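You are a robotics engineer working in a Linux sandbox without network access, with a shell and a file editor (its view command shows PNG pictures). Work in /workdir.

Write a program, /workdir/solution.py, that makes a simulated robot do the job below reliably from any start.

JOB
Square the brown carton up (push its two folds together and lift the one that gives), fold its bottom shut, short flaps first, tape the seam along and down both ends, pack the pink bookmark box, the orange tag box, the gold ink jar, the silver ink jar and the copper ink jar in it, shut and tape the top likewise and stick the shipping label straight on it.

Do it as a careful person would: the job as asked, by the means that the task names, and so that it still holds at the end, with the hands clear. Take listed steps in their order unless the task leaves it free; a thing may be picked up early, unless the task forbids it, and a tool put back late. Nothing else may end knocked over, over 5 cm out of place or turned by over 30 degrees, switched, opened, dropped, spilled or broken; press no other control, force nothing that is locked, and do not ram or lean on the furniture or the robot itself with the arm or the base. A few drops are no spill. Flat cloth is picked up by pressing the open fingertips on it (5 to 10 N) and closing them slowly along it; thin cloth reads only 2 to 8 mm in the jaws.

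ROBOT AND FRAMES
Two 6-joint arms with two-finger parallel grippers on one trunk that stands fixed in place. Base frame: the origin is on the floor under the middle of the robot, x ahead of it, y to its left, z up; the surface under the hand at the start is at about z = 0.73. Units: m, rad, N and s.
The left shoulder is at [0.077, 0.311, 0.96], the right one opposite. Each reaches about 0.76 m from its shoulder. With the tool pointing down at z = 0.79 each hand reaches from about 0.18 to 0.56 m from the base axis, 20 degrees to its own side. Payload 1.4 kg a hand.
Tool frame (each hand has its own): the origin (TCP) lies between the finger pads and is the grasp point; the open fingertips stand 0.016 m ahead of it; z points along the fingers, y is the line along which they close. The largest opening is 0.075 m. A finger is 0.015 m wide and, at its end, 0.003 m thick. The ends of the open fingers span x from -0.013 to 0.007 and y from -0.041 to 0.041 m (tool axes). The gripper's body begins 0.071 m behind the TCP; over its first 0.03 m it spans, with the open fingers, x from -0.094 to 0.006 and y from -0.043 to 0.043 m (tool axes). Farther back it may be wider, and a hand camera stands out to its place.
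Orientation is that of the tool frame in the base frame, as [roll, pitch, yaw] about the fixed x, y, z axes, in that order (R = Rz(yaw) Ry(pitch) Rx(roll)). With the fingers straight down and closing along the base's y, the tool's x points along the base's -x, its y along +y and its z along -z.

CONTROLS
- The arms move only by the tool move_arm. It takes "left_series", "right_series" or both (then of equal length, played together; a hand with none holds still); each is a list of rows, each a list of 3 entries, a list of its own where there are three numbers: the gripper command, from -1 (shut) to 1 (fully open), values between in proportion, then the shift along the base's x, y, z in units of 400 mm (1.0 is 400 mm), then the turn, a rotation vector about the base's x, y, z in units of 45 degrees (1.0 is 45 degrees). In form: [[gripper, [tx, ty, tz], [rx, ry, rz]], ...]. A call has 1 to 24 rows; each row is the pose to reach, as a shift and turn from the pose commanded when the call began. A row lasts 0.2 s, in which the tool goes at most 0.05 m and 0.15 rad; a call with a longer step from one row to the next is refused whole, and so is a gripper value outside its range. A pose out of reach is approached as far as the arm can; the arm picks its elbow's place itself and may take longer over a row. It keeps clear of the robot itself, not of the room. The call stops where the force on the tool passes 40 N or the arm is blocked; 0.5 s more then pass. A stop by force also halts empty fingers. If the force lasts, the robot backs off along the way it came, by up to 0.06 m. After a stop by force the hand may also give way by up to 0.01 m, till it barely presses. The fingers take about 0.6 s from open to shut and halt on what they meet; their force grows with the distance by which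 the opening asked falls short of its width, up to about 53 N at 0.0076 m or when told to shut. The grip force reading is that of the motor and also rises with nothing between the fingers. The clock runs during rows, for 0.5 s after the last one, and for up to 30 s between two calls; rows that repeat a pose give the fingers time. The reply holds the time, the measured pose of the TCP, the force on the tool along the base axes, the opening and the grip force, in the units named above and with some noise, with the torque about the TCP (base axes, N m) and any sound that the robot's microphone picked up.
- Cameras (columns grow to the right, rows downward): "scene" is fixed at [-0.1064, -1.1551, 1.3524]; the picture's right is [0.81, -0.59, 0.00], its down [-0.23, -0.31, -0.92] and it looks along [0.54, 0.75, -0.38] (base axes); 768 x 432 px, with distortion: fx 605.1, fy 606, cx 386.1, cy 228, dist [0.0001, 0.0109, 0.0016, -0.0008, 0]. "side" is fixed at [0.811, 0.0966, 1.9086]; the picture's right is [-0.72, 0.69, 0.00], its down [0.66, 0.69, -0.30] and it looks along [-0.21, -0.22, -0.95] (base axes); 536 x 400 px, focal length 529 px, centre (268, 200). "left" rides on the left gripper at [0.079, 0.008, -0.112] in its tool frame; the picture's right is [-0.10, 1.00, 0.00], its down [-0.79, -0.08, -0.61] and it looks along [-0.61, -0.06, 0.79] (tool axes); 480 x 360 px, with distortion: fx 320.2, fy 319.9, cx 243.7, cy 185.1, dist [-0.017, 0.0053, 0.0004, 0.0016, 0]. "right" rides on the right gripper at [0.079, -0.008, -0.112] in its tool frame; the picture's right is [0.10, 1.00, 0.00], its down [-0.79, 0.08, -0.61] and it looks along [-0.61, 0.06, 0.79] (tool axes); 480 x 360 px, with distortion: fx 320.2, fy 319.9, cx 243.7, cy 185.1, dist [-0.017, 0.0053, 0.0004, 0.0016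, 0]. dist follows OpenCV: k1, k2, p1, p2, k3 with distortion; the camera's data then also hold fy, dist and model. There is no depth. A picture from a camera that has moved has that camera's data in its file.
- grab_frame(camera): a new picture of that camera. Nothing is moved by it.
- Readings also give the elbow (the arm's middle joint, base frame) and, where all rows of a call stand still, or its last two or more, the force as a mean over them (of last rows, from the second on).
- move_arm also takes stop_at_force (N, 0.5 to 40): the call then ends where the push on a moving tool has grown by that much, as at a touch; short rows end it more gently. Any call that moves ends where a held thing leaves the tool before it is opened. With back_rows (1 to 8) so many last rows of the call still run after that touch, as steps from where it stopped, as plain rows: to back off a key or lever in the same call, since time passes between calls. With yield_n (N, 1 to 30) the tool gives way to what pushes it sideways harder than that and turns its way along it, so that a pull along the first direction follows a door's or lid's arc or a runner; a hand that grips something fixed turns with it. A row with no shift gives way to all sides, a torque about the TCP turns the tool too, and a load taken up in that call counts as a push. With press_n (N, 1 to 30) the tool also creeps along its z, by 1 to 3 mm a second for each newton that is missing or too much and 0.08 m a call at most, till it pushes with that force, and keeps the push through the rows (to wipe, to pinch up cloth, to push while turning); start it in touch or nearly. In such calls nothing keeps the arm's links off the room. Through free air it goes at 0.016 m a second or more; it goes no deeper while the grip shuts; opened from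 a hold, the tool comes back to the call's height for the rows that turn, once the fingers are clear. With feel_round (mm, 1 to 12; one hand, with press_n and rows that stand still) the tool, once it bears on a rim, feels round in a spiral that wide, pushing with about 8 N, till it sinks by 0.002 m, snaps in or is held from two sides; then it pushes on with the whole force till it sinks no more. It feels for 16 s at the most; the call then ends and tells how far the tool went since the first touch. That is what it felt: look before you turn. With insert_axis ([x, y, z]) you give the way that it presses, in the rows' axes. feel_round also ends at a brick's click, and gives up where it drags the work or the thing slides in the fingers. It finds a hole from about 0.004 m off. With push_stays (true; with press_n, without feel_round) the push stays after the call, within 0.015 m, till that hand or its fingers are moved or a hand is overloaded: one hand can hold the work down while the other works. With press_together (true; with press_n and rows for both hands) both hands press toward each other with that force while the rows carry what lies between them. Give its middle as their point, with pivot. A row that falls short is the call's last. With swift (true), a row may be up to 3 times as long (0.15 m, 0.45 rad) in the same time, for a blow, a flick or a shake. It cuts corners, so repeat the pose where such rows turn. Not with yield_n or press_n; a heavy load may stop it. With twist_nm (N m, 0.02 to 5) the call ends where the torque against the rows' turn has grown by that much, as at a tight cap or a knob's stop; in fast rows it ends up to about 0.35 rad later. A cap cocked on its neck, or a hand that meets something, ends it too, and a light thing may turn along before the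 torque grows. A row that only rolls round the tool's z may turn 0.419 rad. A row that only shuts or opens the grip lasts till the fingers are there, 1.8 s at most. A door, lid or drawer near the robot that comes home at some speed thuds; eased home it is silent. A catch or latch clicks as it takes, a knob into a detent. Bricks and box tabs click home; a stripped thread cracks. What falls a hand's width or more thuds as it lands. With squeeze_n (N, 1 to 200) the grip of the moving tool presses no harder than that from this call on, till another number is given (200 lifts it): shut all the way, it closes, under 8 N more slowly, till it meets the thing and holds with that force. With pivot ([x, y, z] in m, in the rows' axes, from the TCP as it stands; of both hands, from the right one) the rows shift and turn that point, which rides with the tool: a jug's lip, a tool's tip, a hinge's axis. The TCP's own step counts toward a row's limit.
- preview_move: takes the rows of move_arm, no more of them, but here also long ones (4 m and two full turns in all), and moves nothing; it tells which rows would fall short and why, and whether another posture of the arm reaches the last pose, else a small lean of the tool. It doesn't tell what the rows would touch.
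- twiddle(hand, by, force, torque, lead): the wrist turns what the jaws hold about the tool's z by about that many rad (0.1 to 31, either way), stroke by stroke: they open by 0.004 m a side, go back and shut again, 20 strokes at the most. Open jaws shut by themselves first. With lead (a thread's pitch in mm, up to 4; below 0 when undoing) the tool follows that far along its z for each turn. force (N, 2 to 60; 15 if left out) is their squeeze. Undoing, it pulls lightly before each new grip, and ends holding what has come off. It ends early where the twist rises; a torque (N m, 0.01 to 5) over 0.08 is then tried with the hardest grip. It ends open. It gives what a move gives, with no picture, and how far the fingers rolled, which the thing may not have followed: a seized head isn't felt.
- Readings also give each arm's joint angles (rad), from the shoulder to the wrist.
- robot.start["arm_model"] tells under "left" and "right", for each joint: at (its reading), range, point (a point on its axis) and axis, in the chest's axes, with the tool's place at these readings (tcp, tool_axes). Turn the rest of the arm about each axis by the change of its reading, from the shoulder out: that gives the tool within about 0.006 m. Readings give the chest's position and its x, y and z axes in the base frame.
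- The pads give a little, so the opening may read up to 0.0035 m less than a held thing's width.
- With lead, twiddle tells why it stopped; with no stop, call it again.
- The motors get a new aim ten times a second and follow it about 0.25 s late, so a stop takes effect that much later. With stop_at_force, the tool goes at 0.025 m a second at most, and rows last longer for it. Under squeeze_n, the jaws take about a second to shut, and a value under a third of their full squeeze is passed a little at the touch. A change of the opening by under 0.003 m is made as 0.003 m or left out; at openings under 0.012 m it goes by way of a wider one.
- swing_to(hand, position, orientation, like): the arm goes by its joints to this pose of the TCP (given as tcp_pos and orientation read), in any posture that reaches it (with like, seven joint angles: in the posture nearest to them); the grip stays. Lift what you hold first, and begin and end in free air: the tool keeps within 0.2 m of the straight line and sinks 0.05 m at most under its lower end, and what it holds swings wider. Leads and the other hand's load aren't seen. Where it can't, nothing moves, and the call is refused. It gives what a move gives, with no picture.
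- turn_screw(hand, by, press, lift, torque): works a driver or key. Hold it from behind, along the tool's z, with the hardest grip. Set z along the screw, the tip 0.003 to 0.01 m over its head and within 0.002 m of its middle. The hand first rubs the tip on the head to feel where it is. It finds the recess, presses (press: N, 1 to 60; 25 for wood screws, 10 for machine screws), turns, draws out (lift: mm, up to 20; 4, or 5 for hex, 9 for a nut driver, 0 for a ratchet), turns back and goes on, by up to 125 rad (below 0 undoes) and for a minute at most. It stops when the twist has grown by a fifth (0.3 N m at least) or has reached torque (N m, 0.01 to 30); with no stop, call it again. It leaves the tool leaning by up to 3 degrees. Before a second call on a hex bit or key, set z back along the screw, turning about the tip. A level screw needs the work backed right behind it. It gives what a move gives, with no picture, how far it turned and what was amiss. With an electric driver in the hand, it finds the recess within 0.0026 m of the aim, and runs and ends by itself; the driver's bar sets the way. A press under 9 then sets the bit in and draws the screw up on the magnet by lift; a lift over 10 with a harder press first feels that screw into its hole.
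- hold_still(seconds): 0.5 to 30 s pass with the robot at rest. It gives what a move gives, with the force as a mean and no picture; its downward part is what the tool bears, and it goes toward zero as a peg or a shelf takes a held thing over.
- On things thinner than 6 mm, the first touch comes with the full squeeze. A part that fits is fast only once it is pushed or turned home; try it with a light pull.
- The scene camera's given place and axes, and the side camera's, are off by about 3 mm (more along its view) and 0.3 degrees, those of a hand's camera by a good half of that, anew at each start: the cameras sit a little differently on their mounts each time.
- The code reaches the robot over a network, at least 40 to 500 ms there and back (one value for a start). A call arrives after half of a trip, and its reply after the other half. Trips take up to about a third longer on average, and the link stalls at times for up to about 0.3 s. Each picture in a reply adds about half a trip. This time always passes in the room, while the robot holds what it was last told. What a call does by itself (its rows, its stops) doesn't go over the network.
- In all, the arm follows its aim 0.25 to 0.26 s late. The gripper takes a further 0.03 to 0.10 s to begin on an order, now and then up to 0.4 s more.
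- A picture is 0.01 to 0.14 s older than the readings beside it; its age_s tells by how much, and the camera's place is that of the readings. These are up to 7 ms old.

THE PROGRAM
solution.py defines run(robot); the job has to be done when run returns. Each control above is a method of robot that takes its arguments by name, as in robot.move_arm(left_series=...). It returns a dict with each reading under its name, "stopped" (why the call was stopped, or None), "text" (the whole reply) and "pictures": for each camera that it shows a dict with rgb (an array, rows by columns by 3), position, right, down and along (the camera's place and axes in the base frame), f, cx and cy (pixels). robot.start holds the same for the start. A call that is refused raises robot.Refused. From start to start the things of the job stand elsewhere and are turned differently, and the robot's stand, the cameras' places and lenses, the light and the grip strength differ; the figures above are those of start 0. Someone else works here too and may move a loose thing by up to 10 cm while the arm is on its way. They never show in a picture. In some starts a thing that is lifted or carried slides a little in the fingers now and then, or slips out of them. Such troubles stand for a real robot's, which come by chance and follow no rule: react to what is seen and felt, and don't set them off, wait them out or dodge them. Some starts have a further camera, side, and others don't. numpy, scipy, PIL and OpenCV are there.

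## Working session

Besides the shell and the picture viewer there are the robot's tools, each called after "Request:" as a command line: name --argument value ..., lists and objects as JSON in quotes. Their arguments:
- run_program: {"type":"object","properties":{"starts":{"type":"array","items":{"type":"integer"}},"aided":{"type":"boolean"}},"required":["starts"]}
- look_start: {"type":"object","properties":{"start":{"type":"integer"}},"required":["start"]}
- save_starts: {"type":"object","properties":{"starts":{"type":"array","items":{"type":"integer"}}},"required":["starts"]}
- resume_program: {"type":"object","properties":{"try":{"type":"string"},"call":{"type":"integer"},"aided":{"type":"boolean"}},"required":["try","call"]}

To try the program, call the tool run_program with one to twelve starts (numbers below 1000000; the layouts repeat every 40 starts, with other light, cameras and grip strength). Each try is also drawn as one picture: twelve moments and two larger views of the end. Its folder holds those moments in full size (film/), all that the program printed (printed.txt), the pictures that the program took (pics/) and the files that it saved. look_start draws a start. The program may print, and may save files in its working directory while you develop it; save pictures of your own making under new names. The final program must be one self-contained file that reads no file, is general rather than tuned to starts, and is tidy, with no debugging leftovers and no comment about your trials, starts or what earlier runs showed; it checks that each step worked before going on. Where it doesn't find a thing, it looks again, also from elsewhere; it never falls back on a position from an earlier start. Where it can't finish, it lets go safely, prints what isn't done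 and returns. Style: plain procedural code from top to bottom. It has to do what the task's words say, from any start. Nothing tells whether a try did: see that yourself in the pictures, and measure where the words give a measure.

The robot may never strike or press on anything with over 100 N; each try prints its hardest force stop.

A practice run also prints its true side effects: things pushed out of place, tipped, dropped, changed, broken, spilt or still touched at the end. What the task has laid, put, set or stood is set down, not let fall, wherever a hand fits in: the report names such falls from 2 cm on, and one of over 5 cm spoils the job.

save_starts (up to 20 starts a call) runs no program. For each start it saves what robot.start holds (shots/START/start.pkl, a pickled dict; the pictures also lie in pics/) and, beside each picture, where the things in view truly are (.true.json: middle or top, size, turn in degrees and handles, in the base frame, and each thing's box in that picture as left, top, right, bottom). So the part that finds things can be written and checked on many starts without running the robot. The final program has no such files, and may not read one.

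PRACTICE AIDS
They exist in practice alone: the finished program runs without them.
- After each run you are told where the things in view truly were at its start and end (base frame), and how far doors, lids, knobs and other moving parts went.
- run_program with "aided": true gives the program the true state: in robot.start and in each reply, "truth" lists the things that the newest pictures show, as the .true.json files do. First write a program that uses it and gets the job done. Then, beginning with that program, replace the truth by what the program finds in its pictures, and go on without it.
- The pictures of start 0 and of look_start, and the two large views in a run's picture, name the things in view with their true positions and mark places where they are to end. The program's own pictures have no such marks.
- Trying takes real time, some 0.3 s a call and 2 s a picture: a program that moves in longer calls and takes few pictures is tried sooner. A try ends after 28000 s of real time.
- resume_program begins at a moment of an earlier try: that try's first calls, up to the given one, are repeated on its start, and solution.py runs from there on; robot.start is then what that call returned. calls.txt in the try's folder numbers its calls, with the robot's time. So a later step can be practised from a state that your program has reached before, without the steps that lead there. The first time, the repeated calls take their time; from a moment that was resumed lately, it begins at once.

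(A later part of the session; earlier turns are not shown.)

```bash
cd /workdir && cat src/base.py
```

```text
import numpy as np
import cv2
from scipy.ndimage import map_coordinates
from scipy.optimize import least_squares
from scipy.spatial.transform import Rotation

S = {}
HANDS = ('left', 'right')
OTHER = {'left': 'right', 'right': 'left'}
EX, EY, EZ = np.eye(3)
TABLE = 0.73
LOW = np.array([-2.58, -1.535, 0.035, -1.535, -1.535, -2.059])
HIGH = np.array([2.58, 2.059, 3.05, 1.535, 1.535, 2.059])
DRAG = np.radians([0.42, 1.0, 1.0, 1.0, 1.1, 0.85])
STIFF = np.array([80.0, 80.0, 80.0, 10.0, 10.0, 10.0])
TIP = np.array([0.001, 0.0, 0.016])
TIP_CORNERS = np.array([[x, y, 0.016] for x in (-0.004, 0.007) for y in (-0.002, 0.002)])


class Trouble(Exception):
    pass


# ---------------------------------------------------------------- geometry

def vec(*a):
    return np.array(a, float)


def unit(v):
    v = np.asarray(v, float)
    return v / np.linalg.norm(v)


def heading(deg):
    return vec(np.cos(np.radians(deg)), np.sin(np.radians(deg)), 0)


def bearing(v):
    return np.degrees(np.arctan2(v[1], v[0]))


def wrap(deg, period=360):
    return (deg + period / 2) % period - period / 2


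def from_rotvec(v):
    a = np.sqrt(v[0] * v[0] + v[1] * v[1] + v[2] * v[2])
    if a < 1e-12:
        return np.eye(3)
    K = np.array([[0, -v[2], v[1]], [v[2], 0, -v[0]], [-v[1], v[0], 0]]) / a
    return np.eye(3) + np.sin(a) * K + (1 - np.cos(a)) * K @ K


def rot(axis, deg):
    return from_rotvec(unit(axis) * np.radians(deg))


def turns(axis, a):
    """Rotations about base axis number axis, for an array of angles."""
    M, i, j = np.zeros(np.shape(a) + (3, 3)), (axis + 1) % 3, (axis + 2) % 3
    M[..., axis, axis] = 1
    M[..., i, i] = M[..., j, j] = np.cos(a)
    M[..., j, i], M[..., i, j] = np.sin(a), -np.sin(a)
    return M


def rotvec(R):
    return Rotation.from_matrix(R).as_rotvec()


def cross(a, b):
    return vec(a[1] * b[2] - a[2] * b[1], a[2] * b[0] - a[0] * b[2], a[0] * b[1] - a[1] * b[0])


def frame(z, x):
    z = unit(z)
    x = unit(np.asarray(x, float) - z * np.dot(x, z))
    return np.stack([x, cross(z, x), z], 1)


def between(a, b, t):
    return a[0] + (b[0] - a[0]) * t, from_rotvec(rotvec(b[1] @ a[1].T) * t) @ a[1]


def shifted(a, by):
    return a[0] + by, a[1]


def within(outer, inner):
    return outer[0] + outer[1] @ inner[0], outer[1] @ inner[1]


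def tip_at(p, R, tip=TIP):
    return np.asarray(p, float) - R @ tip, R


def touching(p, R, into):
    """The tool pose whose shut fingertips just meet a surface at p, pressing along into."""
    lead = ((TIP_CORNERS - TIP) @ (into @ R)[..., None]).max(-2)
    return p - lead * into - R @ TIP, R


# ---------------------------------------------------------------- the arms' model

def shoulder(hand):
    return vec(0.06, 0.3 if hand == 'left' else -0.3, 0.96)


def links(hand, q):
    """Elbow, wrist and tool pose of the nominal arm at these joint angles."""
    turn, upper, lower = turns(2, q[..., 0]), q[..., 1, None], q[..., 1, None] + q[..., 2, None] - 0.2402
    ahead = turn[..., 0]
    elbow = shoulder(hand) + (0.02 + 0.264 * np.sin(upper)) * ahead + 0.264 * np.cos(upper) * EZ
    wrist = elbow + 0.2522 * (np.sin(lower) * ahead + np.cos(lower) * EZ)
    link = turn @ turns(1, q[..., 1] + q[..., 2] + q[..., 3] - np.pi / 2)
    R = (link @ turns(2, q[..., 4]) @ turns(0, q[..., 5]))[..., ::-1] * vec(-1, 1, 1)
    return elbow, wrist, wrist + 0.074 * link[..., 0] + 0.1663 * R[..., 2] + 0.044 * R[..., 0], R


def forward(hand, q):
    return links(hand, q)[2:]


def inverse(hand, p, R):
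    """The joint angles of the nominal arm for a tool pose; the elbow comes out beyond straight where it is too far."""
    x, z = R[..., 0], R[..., 2]
    w = p - 0.1663 * z - 0.044 * x - shoulder(hand)
    q1 = np.arctan2(w[..., 1], w[..., 0])
    turn = turns(2, q1)
    q5 = np.arcsin(np.clip((z * turn[..., 1]).sum(-1), -1, 1))
    pitch = (np.arctan2(-z[..., 2], (z * turn[..., 0]).sum(-1)) + 2) % (2 * np.pi) - 2
    link = turn @ turns(1, pitch) @ turns(2, q5)
    q6 = np.arctan2((x * link[..., 1]).sum(-1), -(x * link[..., 2]).sum(-1))
    r, h = np.hypot(w[..., 0], w[..., 1]) - 0.02 - 0.074 * np.cos(pitch), w[..., 2] + 0.074 * np.sin(pitch)
    c = (r * r + h * h - 0.264 ** 2 - 0.2522 ** 2) / (2 * 0.264 * 0.2522)
    bend = np.where(c < 1, np.arccos(np.clip(c, -1, 1)), 1 - c)
    q2 = np.arctan2(r, h) - np.arctan2(0.2522 * np.sin(bend), 0.264 + 0.2522 * np.cos(bend))
    q3 = bend + 0.2402
    return np.stack([q1, q2, q3, pitch - (q2 + q3 - np.pi / 2), q5, q6], -1)


def true_pose(hand, q, fault=None):
    """Where the tool really is at these joint readings, given the arm's joint offsets and the shift and tilt of its base."""
    fault = S['fault'][hand] if fault is None else fault
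    p, R = forward(hand, q + fault[:6])
    B = from_rotvec(vec(fault[9], fault[10], 0))
    return shoulder(hand) + (p - shoulder(hand)) @ B.T + fault[6:9], B @ R


def joints(hand, p, R):
    """The joint readings that bring the tool to a true pose."""
    fault = S['fault'][hand]
    B = from_rotvec(vec(-fault[9], -fault[10], 0))
    return inverse(hand, shoulder(hand) + (p - fault[6:9] - shoulder(hand)) @ B.T, B @ R) - fault[:6]


def strain(hand, q, force, point):
    """How far the soft joints must be led for a point of the tool to push with this force."""
    p, R = forward(hand, q + np.vstack([np.zeros(6), np.eye(6) * 1e-4]))
    tips = p + R @ point
    return (tips[1:] - tips[0]) @ force / 1e-4 / STIFF


def slack(q):
    """How far the joints stay from their ends (rad); below 0 they are out of range."""
    return np.minimum(np.minimum(q - LOW, HIGH - q).min(-1), q[..., 2] - 0.45)


def room(hand, p, R):
    return slack(joints(hand, p, R))


def read_pose(hand, reply=None):
    r = reply or S['last']
    return vec(*r[hand + '_tcp_pos']), Rotation.from_euler('xyz', r[hand + '_orientation']).as_matrix()


def read_joints(hand):
    return inverse(hand, *read_pose(hand))


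def pose(hand):
    return true_pose(hand, read_joints(hand))


def goal(hand):
    return true_pose(hand, S['want'][hand])


def tip(hand):
    p, R = pose(hand)
    return p + R @ S['point'][hand]


def lag(hand):
    p, R = goal(hand)
    return np.linalg.norm(tip(hand) - p - R @ S['point'][hand])


def width(hand):
    return S['last'][hand + '_gripper_width']


# ---------------------------------------------------------------- moving

def begin(robot):
    S.update(robot=robot, last=robot.start, things={}, at={}, maybe=[], taken={}, packed=[], heard='', cast={}, nudge={}, fixed=[name for name in robot.start['pictures'] if name not in HANDS])
    for key in ('aim', 'want'):
        S[key] = {h: read_joints(h) for h in HANDS}
    for key, n in (('fault', 11), ('way', 6), ('trim', 6), ('push', 3), ('load', 4), ('held', (0, 4))):
        S[key] = {h: np.zeros(n) for h in HANDS}
    S['grip'] = {h: 1.0 for h in HANDS}
    S['point'] = {h: TIP for h in HANDS}


def steps(a, b, step, turn):
    return max(1, int(np.ceil(max(np.linalg.norm(b[0] - a[0]) / step, np.linalg.norm(rotvec(b[1] @ a[1].T)) / turn))))


def play(plan, **options):
    """Runs equally long lists of (joint angles, push) for one hand or both, leading each joint by its friction and load."""
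    aims = {}
    for h, path in plan.items():
        if min(slack(q) for q, _ in path) < 0.02:
            raise Trouble('a pose is out of the %s arm\'s reach' % h)
    for h, path in plan.items():
        aims[h] = [forward(h, S['aim'][h])]
        for q, push in path:
            S['way'][h] = np.clip(S['way'][h] + (q - S['want'][h]) / 0.005, -1, 1)
            S['trim'][h] = S['trim'][h] * np.exp(-np.abs(q - S['want'][h]).max() / 0.6)
            lead = DRAG * S['way'][h] + S['trim'][h]
            lead += strain(h, q, push, S['point'][h]) + strain(h, q, S['load'][h][3] * EZ, S['load'][h][:3])
            aims[h].append(forward(h, np.clip(q + lead, np.maximum(LOW + 0.01, vec(-9, -9, 0.3, -9, -9, -9)), HIGH - 0.01)))
            S['want'][h], S['push'][h] = q, push
    rows = []
    for i in range(len(path)):
        n = max(steps(a[i], a[i + 1], 0.049, 0.147) for a in aims.values())
        rows += [{h: between(a[i], a[i + 1], (k + 1) / n) for h, a in aims.items()} for k in range(n)]
    for i in range(0, len(rows), 24):
        series = {}
        for h in plan:
            p0, R0 = forward(h, S['aim'][h])
            series[h + '_series'] = [[float(S['grip'][h]), ((row[h][0] - p0) / 0.4).tolist(), (rotvec(row[h][1] @ R0.T) / (np.pi / 4)).tolist()]
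                                     for row in rows[i:i + 24]]
            S['aim'][h] = inverse(h, *rows[i:i + 24][-1][h])
        reply = S['last'] = S['robot'].move_arm(**series, **options)
        trace(reply, plan)
        S['heard'] += str(reply.get('heard'))
        if reply['stopped'] or 'out of reach' in reply['text']:
            for h in plan:
                S['aim'][h], S['want'][h] = read_joints(h), read_joints(h)
                for key in ('way', 'trim', 'push'):
                    S[key][h] = S[key][h] * 0
            return False
    return True


def move(step=0.03, turn=0.12, rest=1, options=None, **ways):
    """Moves one hand or both along straight lines through lists of (place, axes) or (place, axes, push); two lists go together."""
    count, plan = max(len(w) for w in ways.values()), {h: [] for h in ways}
    for h, way in ways.items():
        way = [goal(h) + (S['push'][h],)] + list(way) + [way[-1]] * (count - len(way))
        for i in range(count):
            way[i + 1] = (tuple(way[i + 1]) + way[i][2:])[:3]
        ways[h] = way
    for i in range(count):
        n = max(max(steps(w[i], w[i + 1], step, turn), int(np.ceil(np.linalg.norm(w[i + 1][2] - w[i][2]) / 2))) for w in ways.values())
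        for h, w in ways.items():
            plan[h] += [(joints(h, *between(w[i], w[i + 1], t)), w[i][2] + (w[i + 1][2] - w[i][2]) * t) for t in np.arange(1, n + 1) / n]
    return play({h: path + path[-1:] * rest for h, path in plan.items()}, **(options or {}))


def go(hand, *poses, **kw):
    return move(**{hand: poses}, **kw)


def must(done, what):
    if not done:
        raise Trouble(what)


def push(**forces):
    return move(**{h: [goal(h) + (f,)] for h, f in forces.items()})


def stay(*hands, rows=2, **options):
    return play({h: [(S['want'][h], S['push'][h])] * rows for h in hands}, **options)


def settle(*hands, tol=0.0015, tries=3):
    """Leads the joints of hands in free air on till they stand where they are wanted."""
    for _ in range(tries):
        off = [h for h in hands if lag(h) > tol]
        if not off:
            return
        for h in off:
            miss = S['want'][h] - read_joints(h)
            miss[np.abs(miss) < 0.002] = 0
            way = S['way'][h]
            S['trim'][h] = np.clip(S['trim'][h] + 0.8 * miss * np.abs(way), -0.12, 0.12)
            S['way'][h] = np.where(miss == 0, way, np.sign(miss) * np.where(way * miss > 0, 1, 0.7))
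        stay(*off)


def open_to(hand, opening):
    """Sets the opening that the fingers take with the next move."""
    S['grip'][hand] = np.clip(opening / 0.0375 - 1, -1, 1)


def grip(hand, opening, rows=3, **options):
    open_to(hand, opening)
    stay(hand, rows=rows, **options)
    return width(hand)


# ---------------------------------------------------------------- planning

def box(middle, axes, half):
    return np.asarray(middle, float), axes, np.asarray(half, float)


def obstacles(*but):
    """The table, the robot's trunk and the known things as boxes, without those named."""
    fixed = [box([0.7, 0, TABLE - 0.2], np.eye(3), [0.55, 2, 0.2]), box([-0.12, 0, 0.59], np.eye(3), [0.3, 0.42, 0.3]),
             box([-0.19, 0, 0.9], np.eye(3), [0.3, 0.35, 0.1])]
    return fixed + [b for name, boxes in S['things'].items() if name not in but for b in boxes]


def hand_shape(hand, opening=None):
    """Balls that cover a hand and what it holds: tool x, y, z, radius and the gap that each should keep."""
    half = ((S['grip'][hand] + 1) * 0.0375 if opening is None else opening) / 2
    balls = []
    for d in np.arange(0.012, 0.088, 0.005):
        thick = 0.002 + 0.176 * d + 0.18 * max(0, d - 0.025)
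        balls += [[x, y, 0.016 - d, 0, 0.13 * d] for x in (0.007, -0.004 - 0.9 * d) for y in (-half - thick, half + thick)]
    balls += [[0.002 - 0.45 * d, side * (half + 0.36 * d - 0.012), 0.016 - d, 0.01, 0.008] for d in (0.05, 0.072) for side in (-1, 1)]
    balls += [[x, y, -0.086, 0.016, 0.012] for x in (-0.08, -0.056, -0.032, -0.008) for y in (-0.03, 0, 0.03)]
    balls += [[0.079, 0, -0.115, 0.02, 0.012], [0.05, 0, -0.125, 0.01, 0.012], [0.02, 0, -0.13, 0.012, 0.012]]
    balls += [[-0.044, 0, z, 0.036, 0.015] for z in (-0.125, -0.166, -0.2)]
    return np.vstack([balls, np.c_[S['held'][hand], np.full(len(S['held'][hand]), 0.012)]])


def arm_balls(hand, q, shape):
    """The middles of the balls of a hand and its arm at joint readings q, with their radii and gaps."""
    p, R = true_pose(hand, q)
    q = q + S['fault'][hand][:6]
    elbow, wrist = links(hand, q)[:2]
    link = turns(2, q[..., 0]) @ turns(1, q[..., 1] + q[..., 2] + q[..., 3] - np.pi / 2)
    motor = [wrist + link @ vec(x, 0, z) for x, z in ((0.074, 0.052), (0.074, 0.084), (0.035, 0.03))]
    arm = np.stack(motor + [wrist + (elbow - wrist) * t for t in (0, 0.25, 0.5, 0.75, 1)] + [elbow + (shoulder(hand) - elbow) * t for t in (0.2, 0.4)], -2)
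    middles = np.concatenate([p[..., None, :] + shape[:, :3] @ R.swapaxes(-1, -2), arm], -2)
    return middles, np.r_[shape[:, 3], [0.033] * 3, [0.045] * 4, [0.06, 0.06, 0.05]], np.r_[shape[:, 4], [0.02] * 10]


def gaps(middles, boxes):
    """The distance of points from the nearest box; below 0 inside."""
    flat, best = middles.reshape(-1, 3).astype(np.float32), np.inf
    for middle, axes, half in boxes:
        d = np.abs(flat @ axes.astype(np.float32) - (middle @ axes).astype(np.float32)) - half.astype(np.float32)
        outside = np.maximum(d, 0)
        best = np.minimum(best, np.sqrt(np.einsum('ij,ij->i', outside, outside)) + np.minimum(np.maximum(np.maximum(d[:, 0], d[:, 1]), d[:, 2]), 0))
    return best.reshape(middles.shape[:-1])


def apart(middles, hand, q):
    """The distance of points from an arm that stands at q."""
    others, radii, _ = arm_balls(hand, q, hand_shape(hand))
    keep = np.r_[np.arange(0, 64, 7), np.arange(64, len(radii))]
    d = np.sqrt(np.maximum((middles ** 2).sum(-1)[..., None] - 2 * middles @ others[keep].T + (others[keep] ** 2).sum(-1), 0))
    return (d - np.maximum(radii[keep], 0.012)).min(-1)


def crowding(hand, q, other):
    """The least distance from the axis of one hand to that of the other arm; the robot stops where it falls to about 0.12."""
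    lines = []
    for h, angles in ((hand, q), (OTHER[hand], other)):
        elbow, wrist, p, R = links(h, angles)
        lines.append([np.stack([p, p + R @ vec(-0.044, 0, -0.086), p + R @ vec(-0.044, 0, -0.166)], -2)[..., None, :],
                      np.stack([elbow + (end - elbow) * t for end in (wrist, shoulder(h)) for t in np.arange(0, 0.9, 0.2)], -2)[..., None, :, :]])
    return np.minimum(*[np.linalg.norm(a[0] - b[1], axis=-1).min((-2, -1)) for a, b in (lines, lines[::-1])])


def give(hand, p, R, force):
    """About how far the soft wrist gives when the tool pushes with a force."""
    lever = p - links(hand, joints(hand, p, R))[1]
    return np.linalg.norm(np.cross(lever, force), axis=-1) * np.linalg.norm(lever, axis=-1) / STIFF[3]


def tool_axes():
    """Orientations of the tool all over the lower half of the sphere."""
    if 'axes' not in S:
        S['axes'] = np.array([rot(heading(az + 90), -tilt) @ frame(-EZ, heading(spin))
                              for tilt in range(0, 91, 10) for az in np.linspace(0, 360, int(24 * np.sin(np.radians(tilt))) + 1, endpoint=False)
                              for spin in range(0, 360, 20)])
    return S['axes']


def pose_costs(hand, p, R, boxes, other=None, opening=None, soft=()):
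    """What speaks against each of many tool poses: joints near their ends, boxes and the other arm too near.
    The fingers' ends may touch the soft boxes."""
    q = joints(hand, p, R)
    free = slack(q)
    cost, ok = np.full(len(q), np.inf), free > 0.08
    if ok.any():
        middles, radii, gap = arm_balls(hand, q[ok], hand_shape(hand, opening))
        d = gaps(middles, boxes)
        if len(soft):
            d[:, 12:] = np.minimum(d[:, 12:], gaps(middles[:, 12:], soft) + 0.003)
        wrist = np.linalg.norm((middles[:, -7] - shoulder(hand))[:, :2], axis=1)
        cost[ok] = (np.maximum(0.45 - free[ok], 0) / 0.25) ** 2 + (np.maximum(0.16 - wrist, 0) / 0.03) ** 2
        if other is not None:
            d = np.minimum(d, apart(middles, OTHER[hand], other) - 0.01)
            cost[ok] += (np.maximum(0.16 - crowding(hand, q[ok], other), 0) / 0.01) ** 2
        clear = ((d - radii) / gap).min(-1)
        cost[ok] += (np.maximum(1.3 - clear, 0) / 0.6) ** 2 + (np.maximum(0.5 - clear, 0) / 0.12) ** 2
    return cost


def touches(at, into, **more):
    """A stage at which the shut fingertips meet a surface."""
    return dict(poses=touching(at, tool_axes(), into), opening=0, **more)


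def pinches(at, normal, opening, **more):
    """A stage at which the fingers close along a normal."""
    first = frame(cross(normal, vec(0.3, 0.2, 1)), normal)[:, [1, 0, 2]] * vec(-1, 1, 1)
    R = np.array([rot(normal, a) @ first * flip for a in range(0, 360, 5) for flip in (vec(1, 1, 1), vec(-1, -1, 1))])
    return dict(poses=(np.tile(at, (len(R), 1)), R), opening=opening, **more)


def plan(hand, stages):
    """Picks a tool pose for each stage, so that the hand keeps clear and turns little.
    A stage holds poses, opening and boxes, and perhaps soft (boxes), other (the other arm's joints),
    off (a shift that the tool must be able to make), turn (which it should follow from the stage before) and force (with which it is to push)."""
    layers = []
    for stage in stages:
        p, R = stage['poses']
        cost = (give(hand, p, R, stage.get('force', np.zeros(3))) / 0.02) ** 2
        for at in [p] + ([p + stage['off']] if 'off' in stage else []):
            cost = cost + pose_costs(hand, at, R, stage['boxes'], stage.get('other'), stage['opening'], stage.get('soft', ()))
        keep = np.argsort(cost)[:500]
        keep = keep[cost[keep] < 60]
        if not len(keep):
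            return None, np.inf
        total, came = cost[keep], None
        if layers:
            before, sofar, _ = layers[-1]
            turned = stage.get('turn', np.eye(3)) @ before[1]
            swing = np.arccos(np.clip((R[keep].reshape(-1, 9) @ turned.reshape(-1, 9).T - 1) / 2, -1, 1))
            options = sofar + (swing / 0.5) ** 2 + 0.6 * swing + 100 * (swing > 0.9)
            came, total = options.argmin(1), total + options.min(1)
        layers.append(((p[keep], R[keep]), total, came))
    k, poses = layers[-1][1].argmin(), []
    cost = layers[-1][1][k]
    for (p, R), _, came in layers[::-1]:
        poses.insert(0, (p[k], R[k]))
        k = k if came is None else came[k]
    return poses, cost


def easiest(hand, ways, boxes, opening=None):
    """Of (extra cost, list of poses), the list that the arm can follow most easily, with its cost."""
    costs = [extra + pose_costs(hand, np.array([p[0] for p in way]), np.array([p[1] for p in way]), boxes, None, opening).max() for extra, way in ways]
    return ways[int(np.argmin(costs))][1], min(costs)


def joint_line(corners, step):
    path = [corners[0][None]]
    for a, b in zip(corners, corners[1:]):
        n = int(np.abs(b - a).max() / step) + 1
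        path.append(a + (b - a) * np.arange(1, n + 1)[:, None] / n)
    return np.vstack(path)


def travel(hand, target, boxes=None):
    """Takes a hand by its joints to a pose, on a way that keeps clear of the boxes and of the other arm."""
    boxes, shape = obstacles() if boxes is None else boxes, hand_shape(hand)
    shape = np.vstack([shape, np.r_[TIP, 0.008, 0]])

    def clearance(q):
        (middles, radii, _), other = arm_balls(hand, q, shape), S['want'][OTHER[hand]]
        return np.minimum((np.minimum(gaps(middles, boxes), apart(middles, OTHER[hand], other) - 0.01) - radii).min(-1), crowding(hand, q, other) - 0.125)

    q0, q1 = S['want'][hand], joints(hand, *target)
    ends = np.maximum(clearance(np.array([q0, q1])), 0.004)
    ways, chance = [[q0, q1]], np.random.default_rng(0)
    for k in range(300):
        lift = [vec(0, -chance.uniform(0, 0.25 + k / 300), 0, 0, 0, 0) + chance.normal(0, 0.04 + k / 900, 6) for _ in range(2)]
        t = chance.uniform(0, 0.4, 2) * (k % 2)
        ways.append([q0, q0 + (q1 - q0) * t[0] + lift[0], q1 + (q0 - q1) * t[1] + lift[1], q1])
    best = -np.inf, None
    for way in sorted(ways, key=lambda w: np.abs(np.diff(w, axis=0)).max(1).sum()):
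        q = joint_line(way, 0.04)[1:]
        if slack(q).min() < min(0.08, slack(q0), slack(q1)):
            continue
        need = np.minimum(0.03, np.minimum(ends[0] - 0.003 + 0.06 * np.abs(q - q0).max(1), ends[1] - 0.003 + 0.06 * np.abs(q - q1).max(1)))
        best = max(best, ((clearance(q) - need).min(), way), key=lambda b: b[0])
        if best[0] >= 0:
            break
    log('travel', hand, round(best[0], 3), ends.round(3))
    if best[0] < -0.02:
        raise Trouble('the %s arm finds no free way' % hand)
    if not play({hand: [(q, np.zeros(3)) for q in joint_line(best[1], 0.1)[1:]] + [(q1, np.zeros(3))]}):
        raise Trouble('the %s arm was stopped on its way' % hand)


def let_off(hand):
    """Notes that a hand holds nothing."""
    S['held'][hand], S['load'][hand] = np.zeros((0, 4)), np.zeros(4)
    S['taken'].pop(hand, None)


def withdraw(hand, by):
    """Shifts the fingertips, leaning the tool as far as the arm needs to get there."""
    p, R = goal(hand)
    axis = cross(p - shoulder(hand), EZ)
    poses = [tip_at(p + R @ TIP + by, rot(axis, lean) @ R) for lean in (0, 6, -6, 12, -12, 18, 26, 34)]
    go(hand, max(poses, key=lambda pose: min(room(hand, *pose), 0.15)) + (np.zeros(3),))


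def park(hand):
    way = heading(10 if hand == 'left' else -25)
    travel(hand, tip_at(shoulder(hand) + 0.33 * way + 0.03 * EZ, frame(0.5 * way - EZ, -way)))


def camera_mount(hand):
    """The hand camera's place and its axes (right, down, along) in the tool frame."""
    s = 1 if hand == 'left' else -1
    right, along = vec(-0.10 * s, 1, 0), unit(vec(-0.61, -0.06 * s, 0.79))
    right = unit(right - along * (right @ along))
    return vec(0.079, 0.008 * s, -0.112), np.stack([right, cross(along, right), along], 1)


def aim_camera(hand, target, toward, distance):
    """Brings a hand's camera to look at a target, as nearly along toward as the arm allows."""
    at, axes = camera_mount(hand)
    sight = unit(axes @ vec(0, -0.22, 1))
    R = np.concatenate([tool_axes()] * 3)
    far = distance * np.repeat([1, 0.85, 1.2], len(tool_axes()))
    p = target - far[:, None] * (R @ sight) - R @ at
    cost = pose_costs(hand, p, R, obstacles(), S['want'][OTHER[hand]], 0.075) + 12 * (1 - R @ sight @ unit(toward)) + np.abs(far / distance - 1) * 2
    i = cost.argmin()
    log('aim', hand, cost[i].round(1), (R[i] @ sight).round(2), far[i])
    travel(hand, (p[i], R[i]))
```

```bash
cd /workdir && cat src/carton.py src/flaps.py src/main.py src/label.py src/dbg.py exp/common.py exp/full.py exp/res.py
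```

```text
# ---------------------------------------------------------------- the carton's model

LONG, WIDE, TALL, CARD, FLAP = 0.22, 0.15, 0.101, 0.0035, 0.0763


def carton(middle, axes, opened, flaps):
    """Axes: along the long walls, across them, bottom to top. Flaps: four at the bottom, four at the top, in degrees inward."""
    return {'middle': np.asarray(middle, float), 'axes': axes, 'opened': float(opened), 'flaps': np.asarray(flaps, float)}


def folds(c):
    """The middles of the four folds; wall k runs from fold k to the next, and walls 0 and 2 are the long ones."""
    u, v, _ = c['axes'].T
    half = WIDE / 2 * (np.sin(np.radians(c['opened'])) * v - np.cos(np.radians(c['opened'])) * u)
    return c['middle'] + np.array([-LONG / 2 * u - half, LONG / 2 * u - half, LONG / 2 * u + half, -LONG / 2 * u + half])


def hinge(c, k):
    """Middle of the hinge of flap k, with the directions along it, out of the wall and out of the carton's end."""
    a, b = folds(c)[[k % 4, (k + 1) % 4]]
    along, end = unit(b - a), c['axes'][:, 2] * (1 if k > 3 else -1)
    out = cross(along, c['axes'][:, 2])
    return (a + b) / 2 + out * CARD / 2 + end * (0.047 if k % 2 else 0.051), along, out, end


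def flap_frame(c, k, angle=None):
    """The hinge of flap k, the direction from it to the flap's edge and the flap's outer normal."""
    at, _, out, end = hinge(c, k)
    a = np.radians(c['flaps'][k] if angle is None else angle)
    return at, np.cos(a) * end - np.sin(a) * out, np.cos(a) * out + np.sin(a) * end


def plates(c):
    """The four walls and the eight flaps as boxes."""
    walls, flaps = [], []
    for k in range(8):
        at, along, out, end = hinge(c, k)
        _, reach, normal = flap_frame(c, k)
        half = (WIDE if k % 2 else LONG) / 2
        flaps.append(box(at + reach * FLAP / 2, np.stack([along, reach, normal], 1), [half - 0.003, FLAP / 2, CARD / 2]))
        if k < 4:
            walls.append(box(at - end * ((at - c['middle']) @ end), np.stack([along, end, out], 1), [half, TALL / 2, CARD / 2]))
    return walls + flaps


def moved(c, turn=np.eye(3), about=None, by=0):
    about = c['middle'] if about is None else about
    return dict(c, middle=about + turn @ (c['middle'] - about) + by, axes=turn @ c['axes'])


def corners(boxes):
    signs = np.array([[x, y, z] for x in (-1, 1) for y in (-1, 1) for z in (-1, 1)])
    return np.vstack([middle + (signs * half) @ axes.T for middle, axes, half in boxes])


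def on_table(c):
    return moved(c, by=(TABLE - corners(plates(c))[:, 2].min()) * EZ)


def bench():
    """The carton's working place, on the table and clear of the tray, and the turn of its long walls that suits both arms there."""
    place = vec(np.clip(S['edge'] + 0.16, 0.43, 0.46), min(-0.2, corners(S['things']['tray'])[:, 1].min() - 0.155), 0)
    return place, bearing(place - shoulder('right')) - 56


def note_carton(c):
    S['carton'], S['things']['carton'] = c, plates(c)


# ---------------------------------------------------------------- folding the flaps

def bent(c, flaps, angle):
    angles = c['flaps'].copy()
    angles[list(flaps)] = angle
    return dict(c, flaps=angles)


def squared(c, k):
    """The carton once it is square, the wall of flap k having kept its middle."""
    s = dict(c, opened=90.0)
    return moved(s, by=hinge(c, k)[0] - hinge(s, k)[0])


def tuck_way(hand, c, k, steps, sweep):
    """The easiest way to take flap k between the fingers and fold it through steps of flap angle, hand angle and opening.
    Gives the poses, the first two of which lead to the flap, and the point of the outer finger that bears on it."""
    s, other = squared(c, k), S['want'][OTHER[hand]]
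    at, reach, normal = flap_frame(s, k, 0)
    axis, along = cross(normal, reach), hinge(s, k)[1]
    spots = [0.054 * reach + along * side for side in np.linspace(-1, 1, 9) * (0.052 if k % 2 else 0.08)]
    p0, R0 = [np.concatenate(part) for part in zip(*[pinches(spot, normal, 0)['poses'] for spot in spots])]
    keep = R0[..., 2] @ reach < -0.3
    p0, R0 = p0[keep], R0[keep]
    corner = np.where(R0[..., 0] @ reach < 0, 0.007, -0.004)[:, None] * EX + 0.016 * EZ
    lead = (R0 @ corner[..., None])[..., 0]
    now = rot(EZ, bearing(hinge(c, k)[1]) - bearing(along)) @ rot(axis, c['flaps'][k])
    way = [(at + (p0 - lead + back * (0.04 * reach - 0.015 * R0[..., 2])) @ now.T, now @ R0) for back in (1, 0)]
    costs = [pose_costs(hand, p, R, obstacles('carton') + plates(c), other, 0.04) for p, R in way]
    for flap, angle, opening in steps:
        p = at + (p0 + CARD / 2 * normal) @ rot(axis, flap).T - (lead + opening / 2 * normal) @ rot(axis, angle).T
        way.append((p, rot(axis, angle) @ R0))
        rest = [b for i, b in enumerate(plates(s)) if i != 4 + k]
        costs.append(pose_costs(hand, *way[-1], obstacles('carton'), other, opening, soft=rest))
    costs.append(pose_costs(hand, *way[-1], obstacles('carton') + sweep, None, opening))
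    i = (np.max(costs, 0) + 0.1 * np.sum(costs, 0)).argmin()
    log('tuck', k, 'cost %.1f' % np.array(costs)[:, i].max(), np.array(costs)[:, i].round(0))
    return [(p[i], R[i]) for p, R in way], corner[i], np.sign(R0[i][:, 1] @ normal) * EY


def tuck(hand, k, last, sweep=()):
    """Bends a flap in between the fingers, then opens them and pushes it on to its last angle with the outer one."""
    c, most = S['carton'], 68 if k in (0, 2) else 57
    held = [(a, a, CARD) for a in np.linspace(c['flaps'][k], most, 5)]
    pushed = [(a, a - back, opening) for a, back, opening in zip(np.linspace(most, 84 if k % 2 else 77, 5)[1:], (8, 22, 38, 55), (0.012, 0.019, 0.027, 0.035))]
    pushed += [((85 + last) / 2, 20, 0.035), (last, 15, 0.035)] if k % 2 else [(last, 12, 0.035)]
    (near, start, *way), corner, outer = tuck_way(hand, c, k, held + pushed, list(sweep))
    open_to(hand, 0.04)
    travel(hand, near)
    settle(hand, tries=1)
    go(hand, start, step=0.02)
    must(grip(hand, 0, rows=4, squeeze_n=40) > 0.001, 'the fingers missed the flap')
    must(go(hand, way[0] + (-2 * EZ,), *way[1:5], turn=0.08) and lag(hand) < 0.024 and width(hand) < 0.008, 'the flap does not fold')
    for (angle, _, opening), pose in zip(pushed, way[5:]):
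        open_to(hand, opening)
        S['point'][hand] = corner + opening / 2 * outer
        go(hand, pose + (-(4 if k % 2 else 6) / np.sin(np.radians(angle)) * EZ,), step=0.01, turn=0.08, rest=0)
        settle(hand, tol=0.004, tries=2)
    note_carton(bent(squared(c, k), [k], last))
    return way[-2]


def leave_flap(hand, k, above):
    S['trim'][hand] *= 0
    out = hinge(S['carton'], k)[2]
    go(hand, shifted(above, 0.004 * EZ) + (0 * EZ,), shifted(above, 0.03 * EZ + 0.005 * out), step=0.008)
    S['point'][hand] = TIP
    withdraw(hand, (hinge(S['carton'], k)[0][2] + 0.1 - tip(hand)[2]) * EZ + 0.01 * out)
    note_carton(bent(S['carton'], [k], 0.55 * S['carton']['flaps'][k] - 5))


def crease(k):
    """Pushes a short flap into the carton and pinches it against its wall, so that it stays down."""
    c = S['carton']
    at, along, out, end = hinge(c, k)
    p, R = [np.concatenate(part) for part in zip(*[pinches(at + along * side, out, 0)['poses'] for side in np.arange(-0.045, 0.046, 0.015)])]
    p, R = p[R[..., 2] @ end < -0.7] - 0.016 * R[R[..., 2] @ end < -0.7][..., 2], R[R[..., 2] @ end < -0.7]
    steps = [(0.07, 0.008, 0.075), (0.025, 0.008, 0.075), (0, 0.016, 0.075), (-0.032, 0.02, 0.075), (-0.032, 0.012, 0.045), (-0.032, 0.004, 0.02), (-0.032, 0.003, 0.006)]
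    boxes = obstacles('carton') + [b for i, b in enumerate(plates(c)) if i not in (4 + k, k % 4)]
    costs = [pose_costs('right', p + height * end - inward * out, R, boxes, None, opening) for height, inward, opening in steps]
    i = (np.max(costs, 0) + 0.1 * np.sum(costs, 0)).argmin()
    log('crease', k, 'cost %.1f' % np.array(costs)[:, i].max(), np.array(costs)[:, i].round(0))
    way = [(p[i] + height * end - inward * out, R[i]) for height, inward, _ in steps]
    open_to('right', 0.075)
    travel('right', way[0])
    settle('right', tries=1)
    S['point']['right'] = vec(0.001, -0.038 * np.sign(R[i][:, 1] @ out), 0.016)
    go('right', way[1], way[2] + (-3 * EZ,), way[3] + (-4 * EZ,), step=0.01)
    for j in (4, 5, 6):
        open_to('right', steps[j][2])
        go('right', way[j] + (-2 * EZ,), step=0.005, rest=2)
    for j in (5, 4, 3):
        open_to('right', steps[j][2])
        go('right', way[j], step=0.005)
    go('right', way[2] + (0 * EZ,), way[1], step=0.006)
    go('right', way[0])
    S['point']['right'] = TIP
    note_carton(bent(c, [k], 88))


def seam(c, end):
    """The middle of the shut end's outer face and the direction along it, away from the left arm."""
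    u = c['axes'][:, 0]
    return (hinge(c, 4 * end)[0] + hinge(c, 4 * end + 2)[0]) / 2 + CARD / 2 * EZ, u * np.sign(u @ (c['middle'] - shoulder('left')))


def press_pose(end, height, back=0.075):
    """The left hand over the near end of the seam, a finger on either side of it."""
    middle, along = seam(S['carton'], end)
    return tip_at(middle - back * along + height * EZ, frame(along - EZ, -EZ), FACE)


def press_flaps(end):
    """The left hand's open fingers, one on each long flap, press both shut and stay there."""
    open_to('left', 0.075)
    travel('left', press_pose(end, 0.075))
    settle('left', tries=2)
    S['point']['left'] = FACE
    for height, opening, force in ((0.045, 0.075, 1), (0.03, 0.07, 4), (0.015, 0.055, 6), (0.005, 0.04, 8), (0, 0.03, 11)):
        open_to('left', opening)
        go('left', press_pose(end, height) + (-force * EZ,), step=0.01)
    log('pressed', (1000 * (tip('left') - goal('left')[0] - goal('left')[1] @ FACE)).round(0))
    must(lag('left') < 0.028, 'the long flaps do not go down')
    note_carton(bent(S['carton'], range(4 * end, 4 * end + 4), 90))


def bear(hand, spots, force, others, sweep=()):
    """Presses down on the easiest of some spots of the carton, clear of the other arm at these joint angles."""
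    p, R = [np.concatenate(part) for part in zip(*[touching(spot, tool_axes(), -EZ) for spot in spots])]
    boxes = obstacles('carton') + list(sweep)
    cost = np.max([pose_costs(hand, p, R, boxes, q, 0, plates(S['carton'])) for q in others], 0) + 3 * (1 + R[:, 2, 2]) ** 2
    cost += pose_costs(hand, p + 0.04 * EZ, R, boxes)
    hold = p[cost.argmin()], R[cost.argmin()]
    log('bear', hand, 'cost %.1f' % cost.min())
    S['point'][hand], S['grip'][hand] = TIP, -1
    travel(hand, shifted(hold, 0.035 * EZ))
    settle(hand, tries=1)
    go(hand, shifted(hold, 0.004 * EZ), step=0.01, rest=0)
    go(hand, hold + (-force * EZ,))


def lift_off(hand, by=0.03 * EZ):
    go(hand, shifted(goal(hand), by) + (0 * EZ,), step=0.01)
    S['point'][hand] = TIP


def sweep_of(k):
    return [plates(bent(S['carton'], [k], a))[4 + k] for a in (0, 20, 35, 50, 65, 80)]


def fold_flaps(end):
    """The near short flap is creased so that it stays down; the right hand holds the far one, then the first long one, while the left folds on."""
    c = S['carton']
    along = seam(c, end)[1]
    across = cross(EZ, along)
    near, far = sorted((4 * end + 1, 4 * end + 3), key=lambda k: hinge(c, k)[0] @ along)
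    second, first = sorted((4 * end, 4 * end + 2), key=lambda k: hinge(c, k)[0] @ across)
    if c['flaps'][[first, second]].max() < 25:
        if c['flaps'][near] < 45:
            leave_flap('right', near, tuck('right', near, 120))
            see_carton()
        crease(near)
        see_carton()
        mark('creased')
        above = tuck('right', far, 98, sweep_of(first))
        see_carton()
    if c['flaps'][[first, second]].min() < 38:
        above_first = tuck('left', first, 86)
        if S['push']['right'].any():
            leave_flap('right', far, above)
        note_carton(bent(S['carton'], [near, far], 90))
        see_carton()
        middle = seam(S['carton'], end)[0]
        bear('right', [middle + s * along + 0.028 * across for s in (0.03, 0.055, 0.08)], 9, [S['want']['left'], joints('left', *press_pose(end, 0.075))], sweep_of(second))
        leave_flap('left', first, above_first)
        note_carton(bent(S['carton'], [first], 90))
        see_carton()
        mark('first')
        leave_flap('left', second, tuck('left', second, 86))
        see_carton()
    press_flaps(end)
    if S['push']['right'].any():
        lift_off('right')
    see_carton()


# ---------------------------------------------------------------- the job

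def let_go():
    """Puts back what the hands hold, frees them from the carton and parks them."""
    for hand in HANDS[::-1]:
        S['point'][hand] = TIP
        name, at = S['taken'].get(hand, (None, None))
        if name is None or width(hand) < 0.01:
            let_off(hand)
            name = None
            grip(hand, min(width(hand) + 0.015, 0.075) if width(hand) > 0.001 else 0, squeeze_n=200)
        rise = 0.03
        if 'carton' in S and np.linalg.norm((tip(hand) - S['carton']['middle'])[:2]) < 0.2:
            rise = max(corners(plates(S['carton']))[:, 2].max() + 0.03 - tip(hand)[2], 0.03)
        try:
            withdraw(hand, rise * EZ)
        except Trouble:
            push(**{hand: 0 * EZ})
        if name:
            travel(hand, shifted(at, 0.04 * EZ))
            go(hand, at, step=0.008)
            grip(hand, min(width(hand) + 0.02, 0.075))
            let_off(hand)
            go(hand, shifted(at, 0.05 * EZ))
            note(name, S['at'][name])
    for hand in HANDS:
        park(hand)


def put_gun_back():
    if 'gun' not in S['things']:
        seek('gun', [picture(name) for name in S['fixed']])
    shift_gun(S['home'])
    for hand in HANDS:
        park(hand)


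STEPS = ([('finding the things', survey, ()), ('squaring the carton up', square_up, ()), ('standing it on its top', stand, (0,)),
          ('shutting and taping the bottom', seal, (0,)), ('turning the carton over', stand, (1,))]
         + [('packing the ' + TITLES[name], pack, (name,)) for name in SIZES]
         + [('shutting and taping the top', seal, (1,)), ('sticking the label on', stick_label, ()), ('putting the tape gun back', put_gun_back, ())])


def attempt(what, step, arguments):
    """Tries a step up to four times, letting go after each failure. Tells whether it was done."""
    for _ in range(TRIES):
        try:
            log('STEP', what, S.get('n'), S['last'].get('t'))
            step(*arguments)
            mark(what)
            return True
        except (Trouble, S['robot'].Refused) as trouble:
            print('While %s: %s.' % (what, trouble))
            log('TROUBLE', S.get('n'), trouble)
        try:
            let_go()
        except (Trouble, S['robot'].Refused) as trouble:
            print('While letting go: %s.' % trouble)
    return False


def work(steps):
    for i, step in enumerate(steps):
        if not attempt(*step):
            print('Not done: %s.' % '; '.join(what for what, _, _ in steps[i:]))
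            return
    print('The carton is packed, taped and labelled.')


# ---------------------------------------------------------------- the label

LABEL, BITE = vec(0.1, 0.076, 0), 0.015


def label_hold(place, axes, hold, tilt, by=(0, 0, 0)):
    """The tool's pose on the near end of a label that lies at a place."""
    return tip_at(place + axes @ (vec(BITE - LABEL[0] / 2, 0, 0) + by), axes @ rot(EY, tilt) @ hold)


def label_berth():
    middle, along = seam(S['carton'], 1)
    across = cross(EZ, along)
    return middle + 0.028 * across, np.stack([along, across, EZ], 1)


def stick_label():
    """The left hand draws the label off its feeder and lays it on the carton; the right one holds it down, then rubs it on."""
    see_carton(free='right')
    park('right')
    seek('label', [look_down(S['at']['label'], hand='left')])
    fed, berth = placed(S['at']['label'], TABLE + 0.075), label_berth()
    holds = [rot(EZ, yaw) @ frame(EX, side * EY) for yaw in range(-40, 41, 10) for side in (-1, 1)]
    ways = [(abs(hold[1, 2]), [label_hold(*fed, hold, 12, (back, 0, 0)) + (hold,) for back in (-0.05, -0.004)]
             + [label_hold(*berth, hold, tilt, (0, 0, up)) + (hold,) for tilt, up in ((12, 0.06), (25, 0.008))]) for hold in holds]
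    way, cost = easiest('left', ways, obstacles(), 0.01)
    hold = way[0][2]
    log('label', 'cost %.1f' % cost, hold[:, 2], hold[:, 0])
    open_to('left', 0.03)
    travel('left', way[0][:2])
    settle('left')
    go('left', label_hold(*fed, hold, 12), step=0.01)
    settle('left', tries=2)
    grip('left', 0, rows=4, squeeze_n=200)
    go('left', *[label_hold(*fed, hold, 12, by) for by in ((-0.02, 0, 0.004), (-0.06, 0, 0.015))], step=0.006)
    go('left', label_hold(*fed, hold, 12, (-0.11, 0, 0.05)), step=0.012)
    grab('left'), grab('scene')
    S['held']['left'] = np.array([[x, 0, z, 0.02] for x in (-0.02, 0.02) for z in (0.04, 0.085)])
    travel('left', label_hold(*berth, hold, 12, (0, 0, 0.08)))
    settle('left')
    mark('over')
    for tilt, by in ((12, (0.004, 0, 0.045)), (12, (0.003, 0, 0.025)), (18, (0.001, 0, 0.012)), (25, (0, 0, 0.004))):
        go('left', label_hold(*berth, hold, tilt, by), step=0.006)
    let_off('left')
    settle('left', tries=1)
    bear('right', [berth[0] + 0.02 * berth[1][:, 0]], 6, [S['want']['left']])
    open_to('left', 0.012)
    go('left', label_hold(*berth, hold, 25, (0, 0, 0.009)), rest=3)
    go('left', label_hold(*berth, hold, 25, (-0.05, 0, 0.01)), step=0.005)
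    go('left', label_hold(*berth, hold, 25, (-0.07, 0, 0.04)))
    park('left')
    lift_off('right')
    mark('laid')
    rub_label(*berth)


def rub_label(place, axes):
    """Strokes the label from its middle outward with the right fingertips."""
    ends = [place + axes @ (LABEL * vec(a, b, 0) / 2 * 0.8) for a, b in ((-1, 0), (-1, 1), (1, 1), (1, 0), (1, -1), (-1, -1))]
    cost = np.max([pose_costs('right', *touching(at + rise * EZ, tool_axes(), -EZ), obstacles('carton'), None, 0, plates(S['carton']))
                   for at in ends for rise in (0, 0.02)], 0) + 3 * (1 + tool_axes()[:, 2, 2]) ** 2
    R = tool_axes()[cost.argmin()]
    log('rub', 'cost %.1f' % cost.min())
    travel('right', touching(place + 0.03 * EZ, R, -EZ))
    for at in ends:
        start = (2 * place + at) / 3 - 0.3 * (at - place) @ axes[:, 0] * axes[:, 0]
        go('right', touching(start + 0.015 * EZ, R, -EZ), touching(start + 0.003 * EZ, R, -EZ), touching(start, R, -EZ) + (-5 * EZ,),
           touching(at, R, -EZ), touching(at + 0.015 * EZ, R, -EZ) + (0 * EZ,), step=0.01, rest=0)
    lift_off('right')
    see_carton(free='right')
    aim_camera('right', place, -EZ, 0.25)
    grab('right')
    log('LABEL', S.get('fresh', {}).get('shipping label'), S['own']['middle'], bearing(S['own']['axes'][:, 0]))
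import pickle
REC = open('rec.pkl', 'wb')
LOG = open('log.txt', 'w')
np.set_printoptions(precision=4, suppress=True, linewidth=200, legacy='1.25')


def log(*a):
    print(*a, file=LOG, flush=True)


def slim(r):
    return {k: v for k, v in r.items() if k != 'pictures'}


def dump(*a):
    pickle.dump(a, REC)
    REC.flush()


def mine():
    return {k: v for k, v in S.items() if k not in ('robot', 'last', 'axes', 'n', 'cache', 'seen', 'fresh')}


def trace(r, plan):
    S['n'] = S.get('n', 0) + 1
    S['fresh'] = {}
    dump('move', S['n'], slim(r), mine(), list(plan))
    for h in plan:
        g, G = goal(h)
        log('  #%d %s' % (S['n'], h[0]), (tip(h) * 1000).round(0), 'e', ((tip(h) - g - G @ S['point'][h]) * 1000).round(0), 'F', np.round(r[h + '_wrist_force']), 'w%.1f/%.0f' % (1000 * r[h + '_gripper_width'], r[h + '_finger_force']), (r['stopped'] or '')[:70])
    for line in r['text'].split('\n'):
        if not line.startswith(('t:', 'stop', 'left_', 'right_', 'chest', 'left joints', 'right joints')) and line:
            log('     !', line)


def truth():
    t = S['last'].get('truth') or []
    t = t['things'] if isinstance(t, dict) else t
    return {x['name']: x for x in t}


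def wait(t):
    S['n'] = S.get('n', 0) + 1
    S['last'] = S['robot'].hold_still(seconds=t)


def mark(name):
    wait(0.5)
    dump('move', S['n'], slim(S['last']), mine(), [])
    log('MARK', name, S['n'])


def resume(robot, run, n):
    begin(robot)
    f = open('/workdir/runs/%s/rec.pkl' % run, 'rb')
    while True:
        try:
            r = pickle.load(f)
        except EOFError:
            break
        if r[0] == 'move' and r[1] <= n:
            S.update(r[3])
    S['n'] = n
    log('resumed', run, n, robot.start.get('t'))



def grab(name):
    S['n'] = S.get('n', 0) + 1
    r = S['robot'].grab_frame(camera=name)
    S['last'] = {**S['last'], **slim(r)}
    S.setdefault('seen', {}).update(truth()); S.setdefault('fresh', {}).update(truth())
    dump('snap', S['n'], name, r['pictures'][name], slim(S['last']), r.get('truth'), {h: np.copy(S['fault'][h]) for h in HANDS}, mine())
    return r['pictures'][name]


SIDES = ('front', 'left', 'back', 'right')
NAMES = {'pink': 'pink bookmark box', 'orange': 'orange tag box', 'gold': 'gold ink jar', 'silver': 'silver ink jar', 'copper': 'copper ink jar'}

def yawed(deg):
    return rot(EZ, deg)

def truth_carton(t):
    """the carton in its own labelling, from the truth"""
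    c = S.get('own') or carton([0, 0, 0], np.eye(3), 2, np.zeros(8))
    c = carton([0, 0, 0], np.eye(3), c['opened'], c['flaps'].copy())
    for n, s, o in (('back', -1, 180), ('left', 1, 0), ('right', 1, 0)):
        if 'brown carton %s wall' % n in t: c['opened'] = o + s * t['brown carton %s wall' % n]['now']
    names = ['brown carton %s wall' % s for s in SIDES] + ['brown carton %s %s flap' % (s, e) for e in ('bottom', 'top') for s in SIDES]
    names[0] = 'brown carton'
    for k in range(8):
        if names[4 + k] in t: c['flaps'][k] = t[names[4 + k]]['now']
    P, Q = [], []
    for i, (n, b) in enumerate(zip(names, plates(c))):
        if n in t:
            P.append(b[0]); Q.append(t[n]['centre'])
            if i > 3: P.append(hinge(c, i - 4)[0]); Q.append(t[n]['pivot'])
    if len(P) < 4: return None
    P, Q = np.array(P), np.array(Q)
    R = Rotation.align_vectors(Q - Q.mean(0), P - P.mean(0))[0].as_matrix()
    c.update(axes=R, middle=Q.mean(0) - R @ P.mean(0))
    S['own'] = c
    return c

def true_x(name, t=None):
    t = S.get('seen', {}) if t is None else t
    if name == 'flat':
        c = truth_carton(t)
        return None if c is None else vec(*c['middle'][:2], bearing(c['axes'][:, 0]))
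    full = {'gun': 'red tape gun', 'label': 'shipping label', **NAMES}.get(name)
    if full in t:
        x = t[full]; p = vec(*x['centre'])
        if name == 'gun': p = p + yawed(x['yaw']) @ vec(.039, .005, 0)
        return vec(p[0], p[1], x['yaw'] + (90 if name == 'label' else 0))

def error(name, x):
    t = true_x(name)
    return '' if t is None else 'ERR %.0f %.0f %.0f' % (*(1000 * (x - t)[:2]), 0 if name in JARS else wrap(x[2] - t[2], 360 if name in ('gun', 'flat') else 180))

def judge(c, found, i, views):
    t = truth_carton(S.get('fresh', {}))
    text = ''
    if t is not None:
        flip = np.diag(c['axes'].T @ t['axes']).round()
        text = 'ERR %s rot %s open %.0f flaps %s' % ((1000 * (c['middle'] - t['middle'])).round(0), np.degrees(rotvec(c['axes'] @ t['axes'].T)).round(0), c['opened'] - t['opened'], t['flaps'].round(0))
    log('  see #%d' % S.get('n', 0), i, [v['name'][:2] for v in views], 'found %.2f' % found, (1000 * c['middle']).round(0), 'yaw %.0f open %.0f' % (bearing(c['axes'][:, 0]), c['opened']), c['flaps'].round(0), text)
    return c


TRIES = 2


def run(robot):
    begin(robot)
    work(STEPS)


TRIES = 2


def run(robot):
    resume(robot, '077_start77', 504)
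    work(STEPS[10:14])
```

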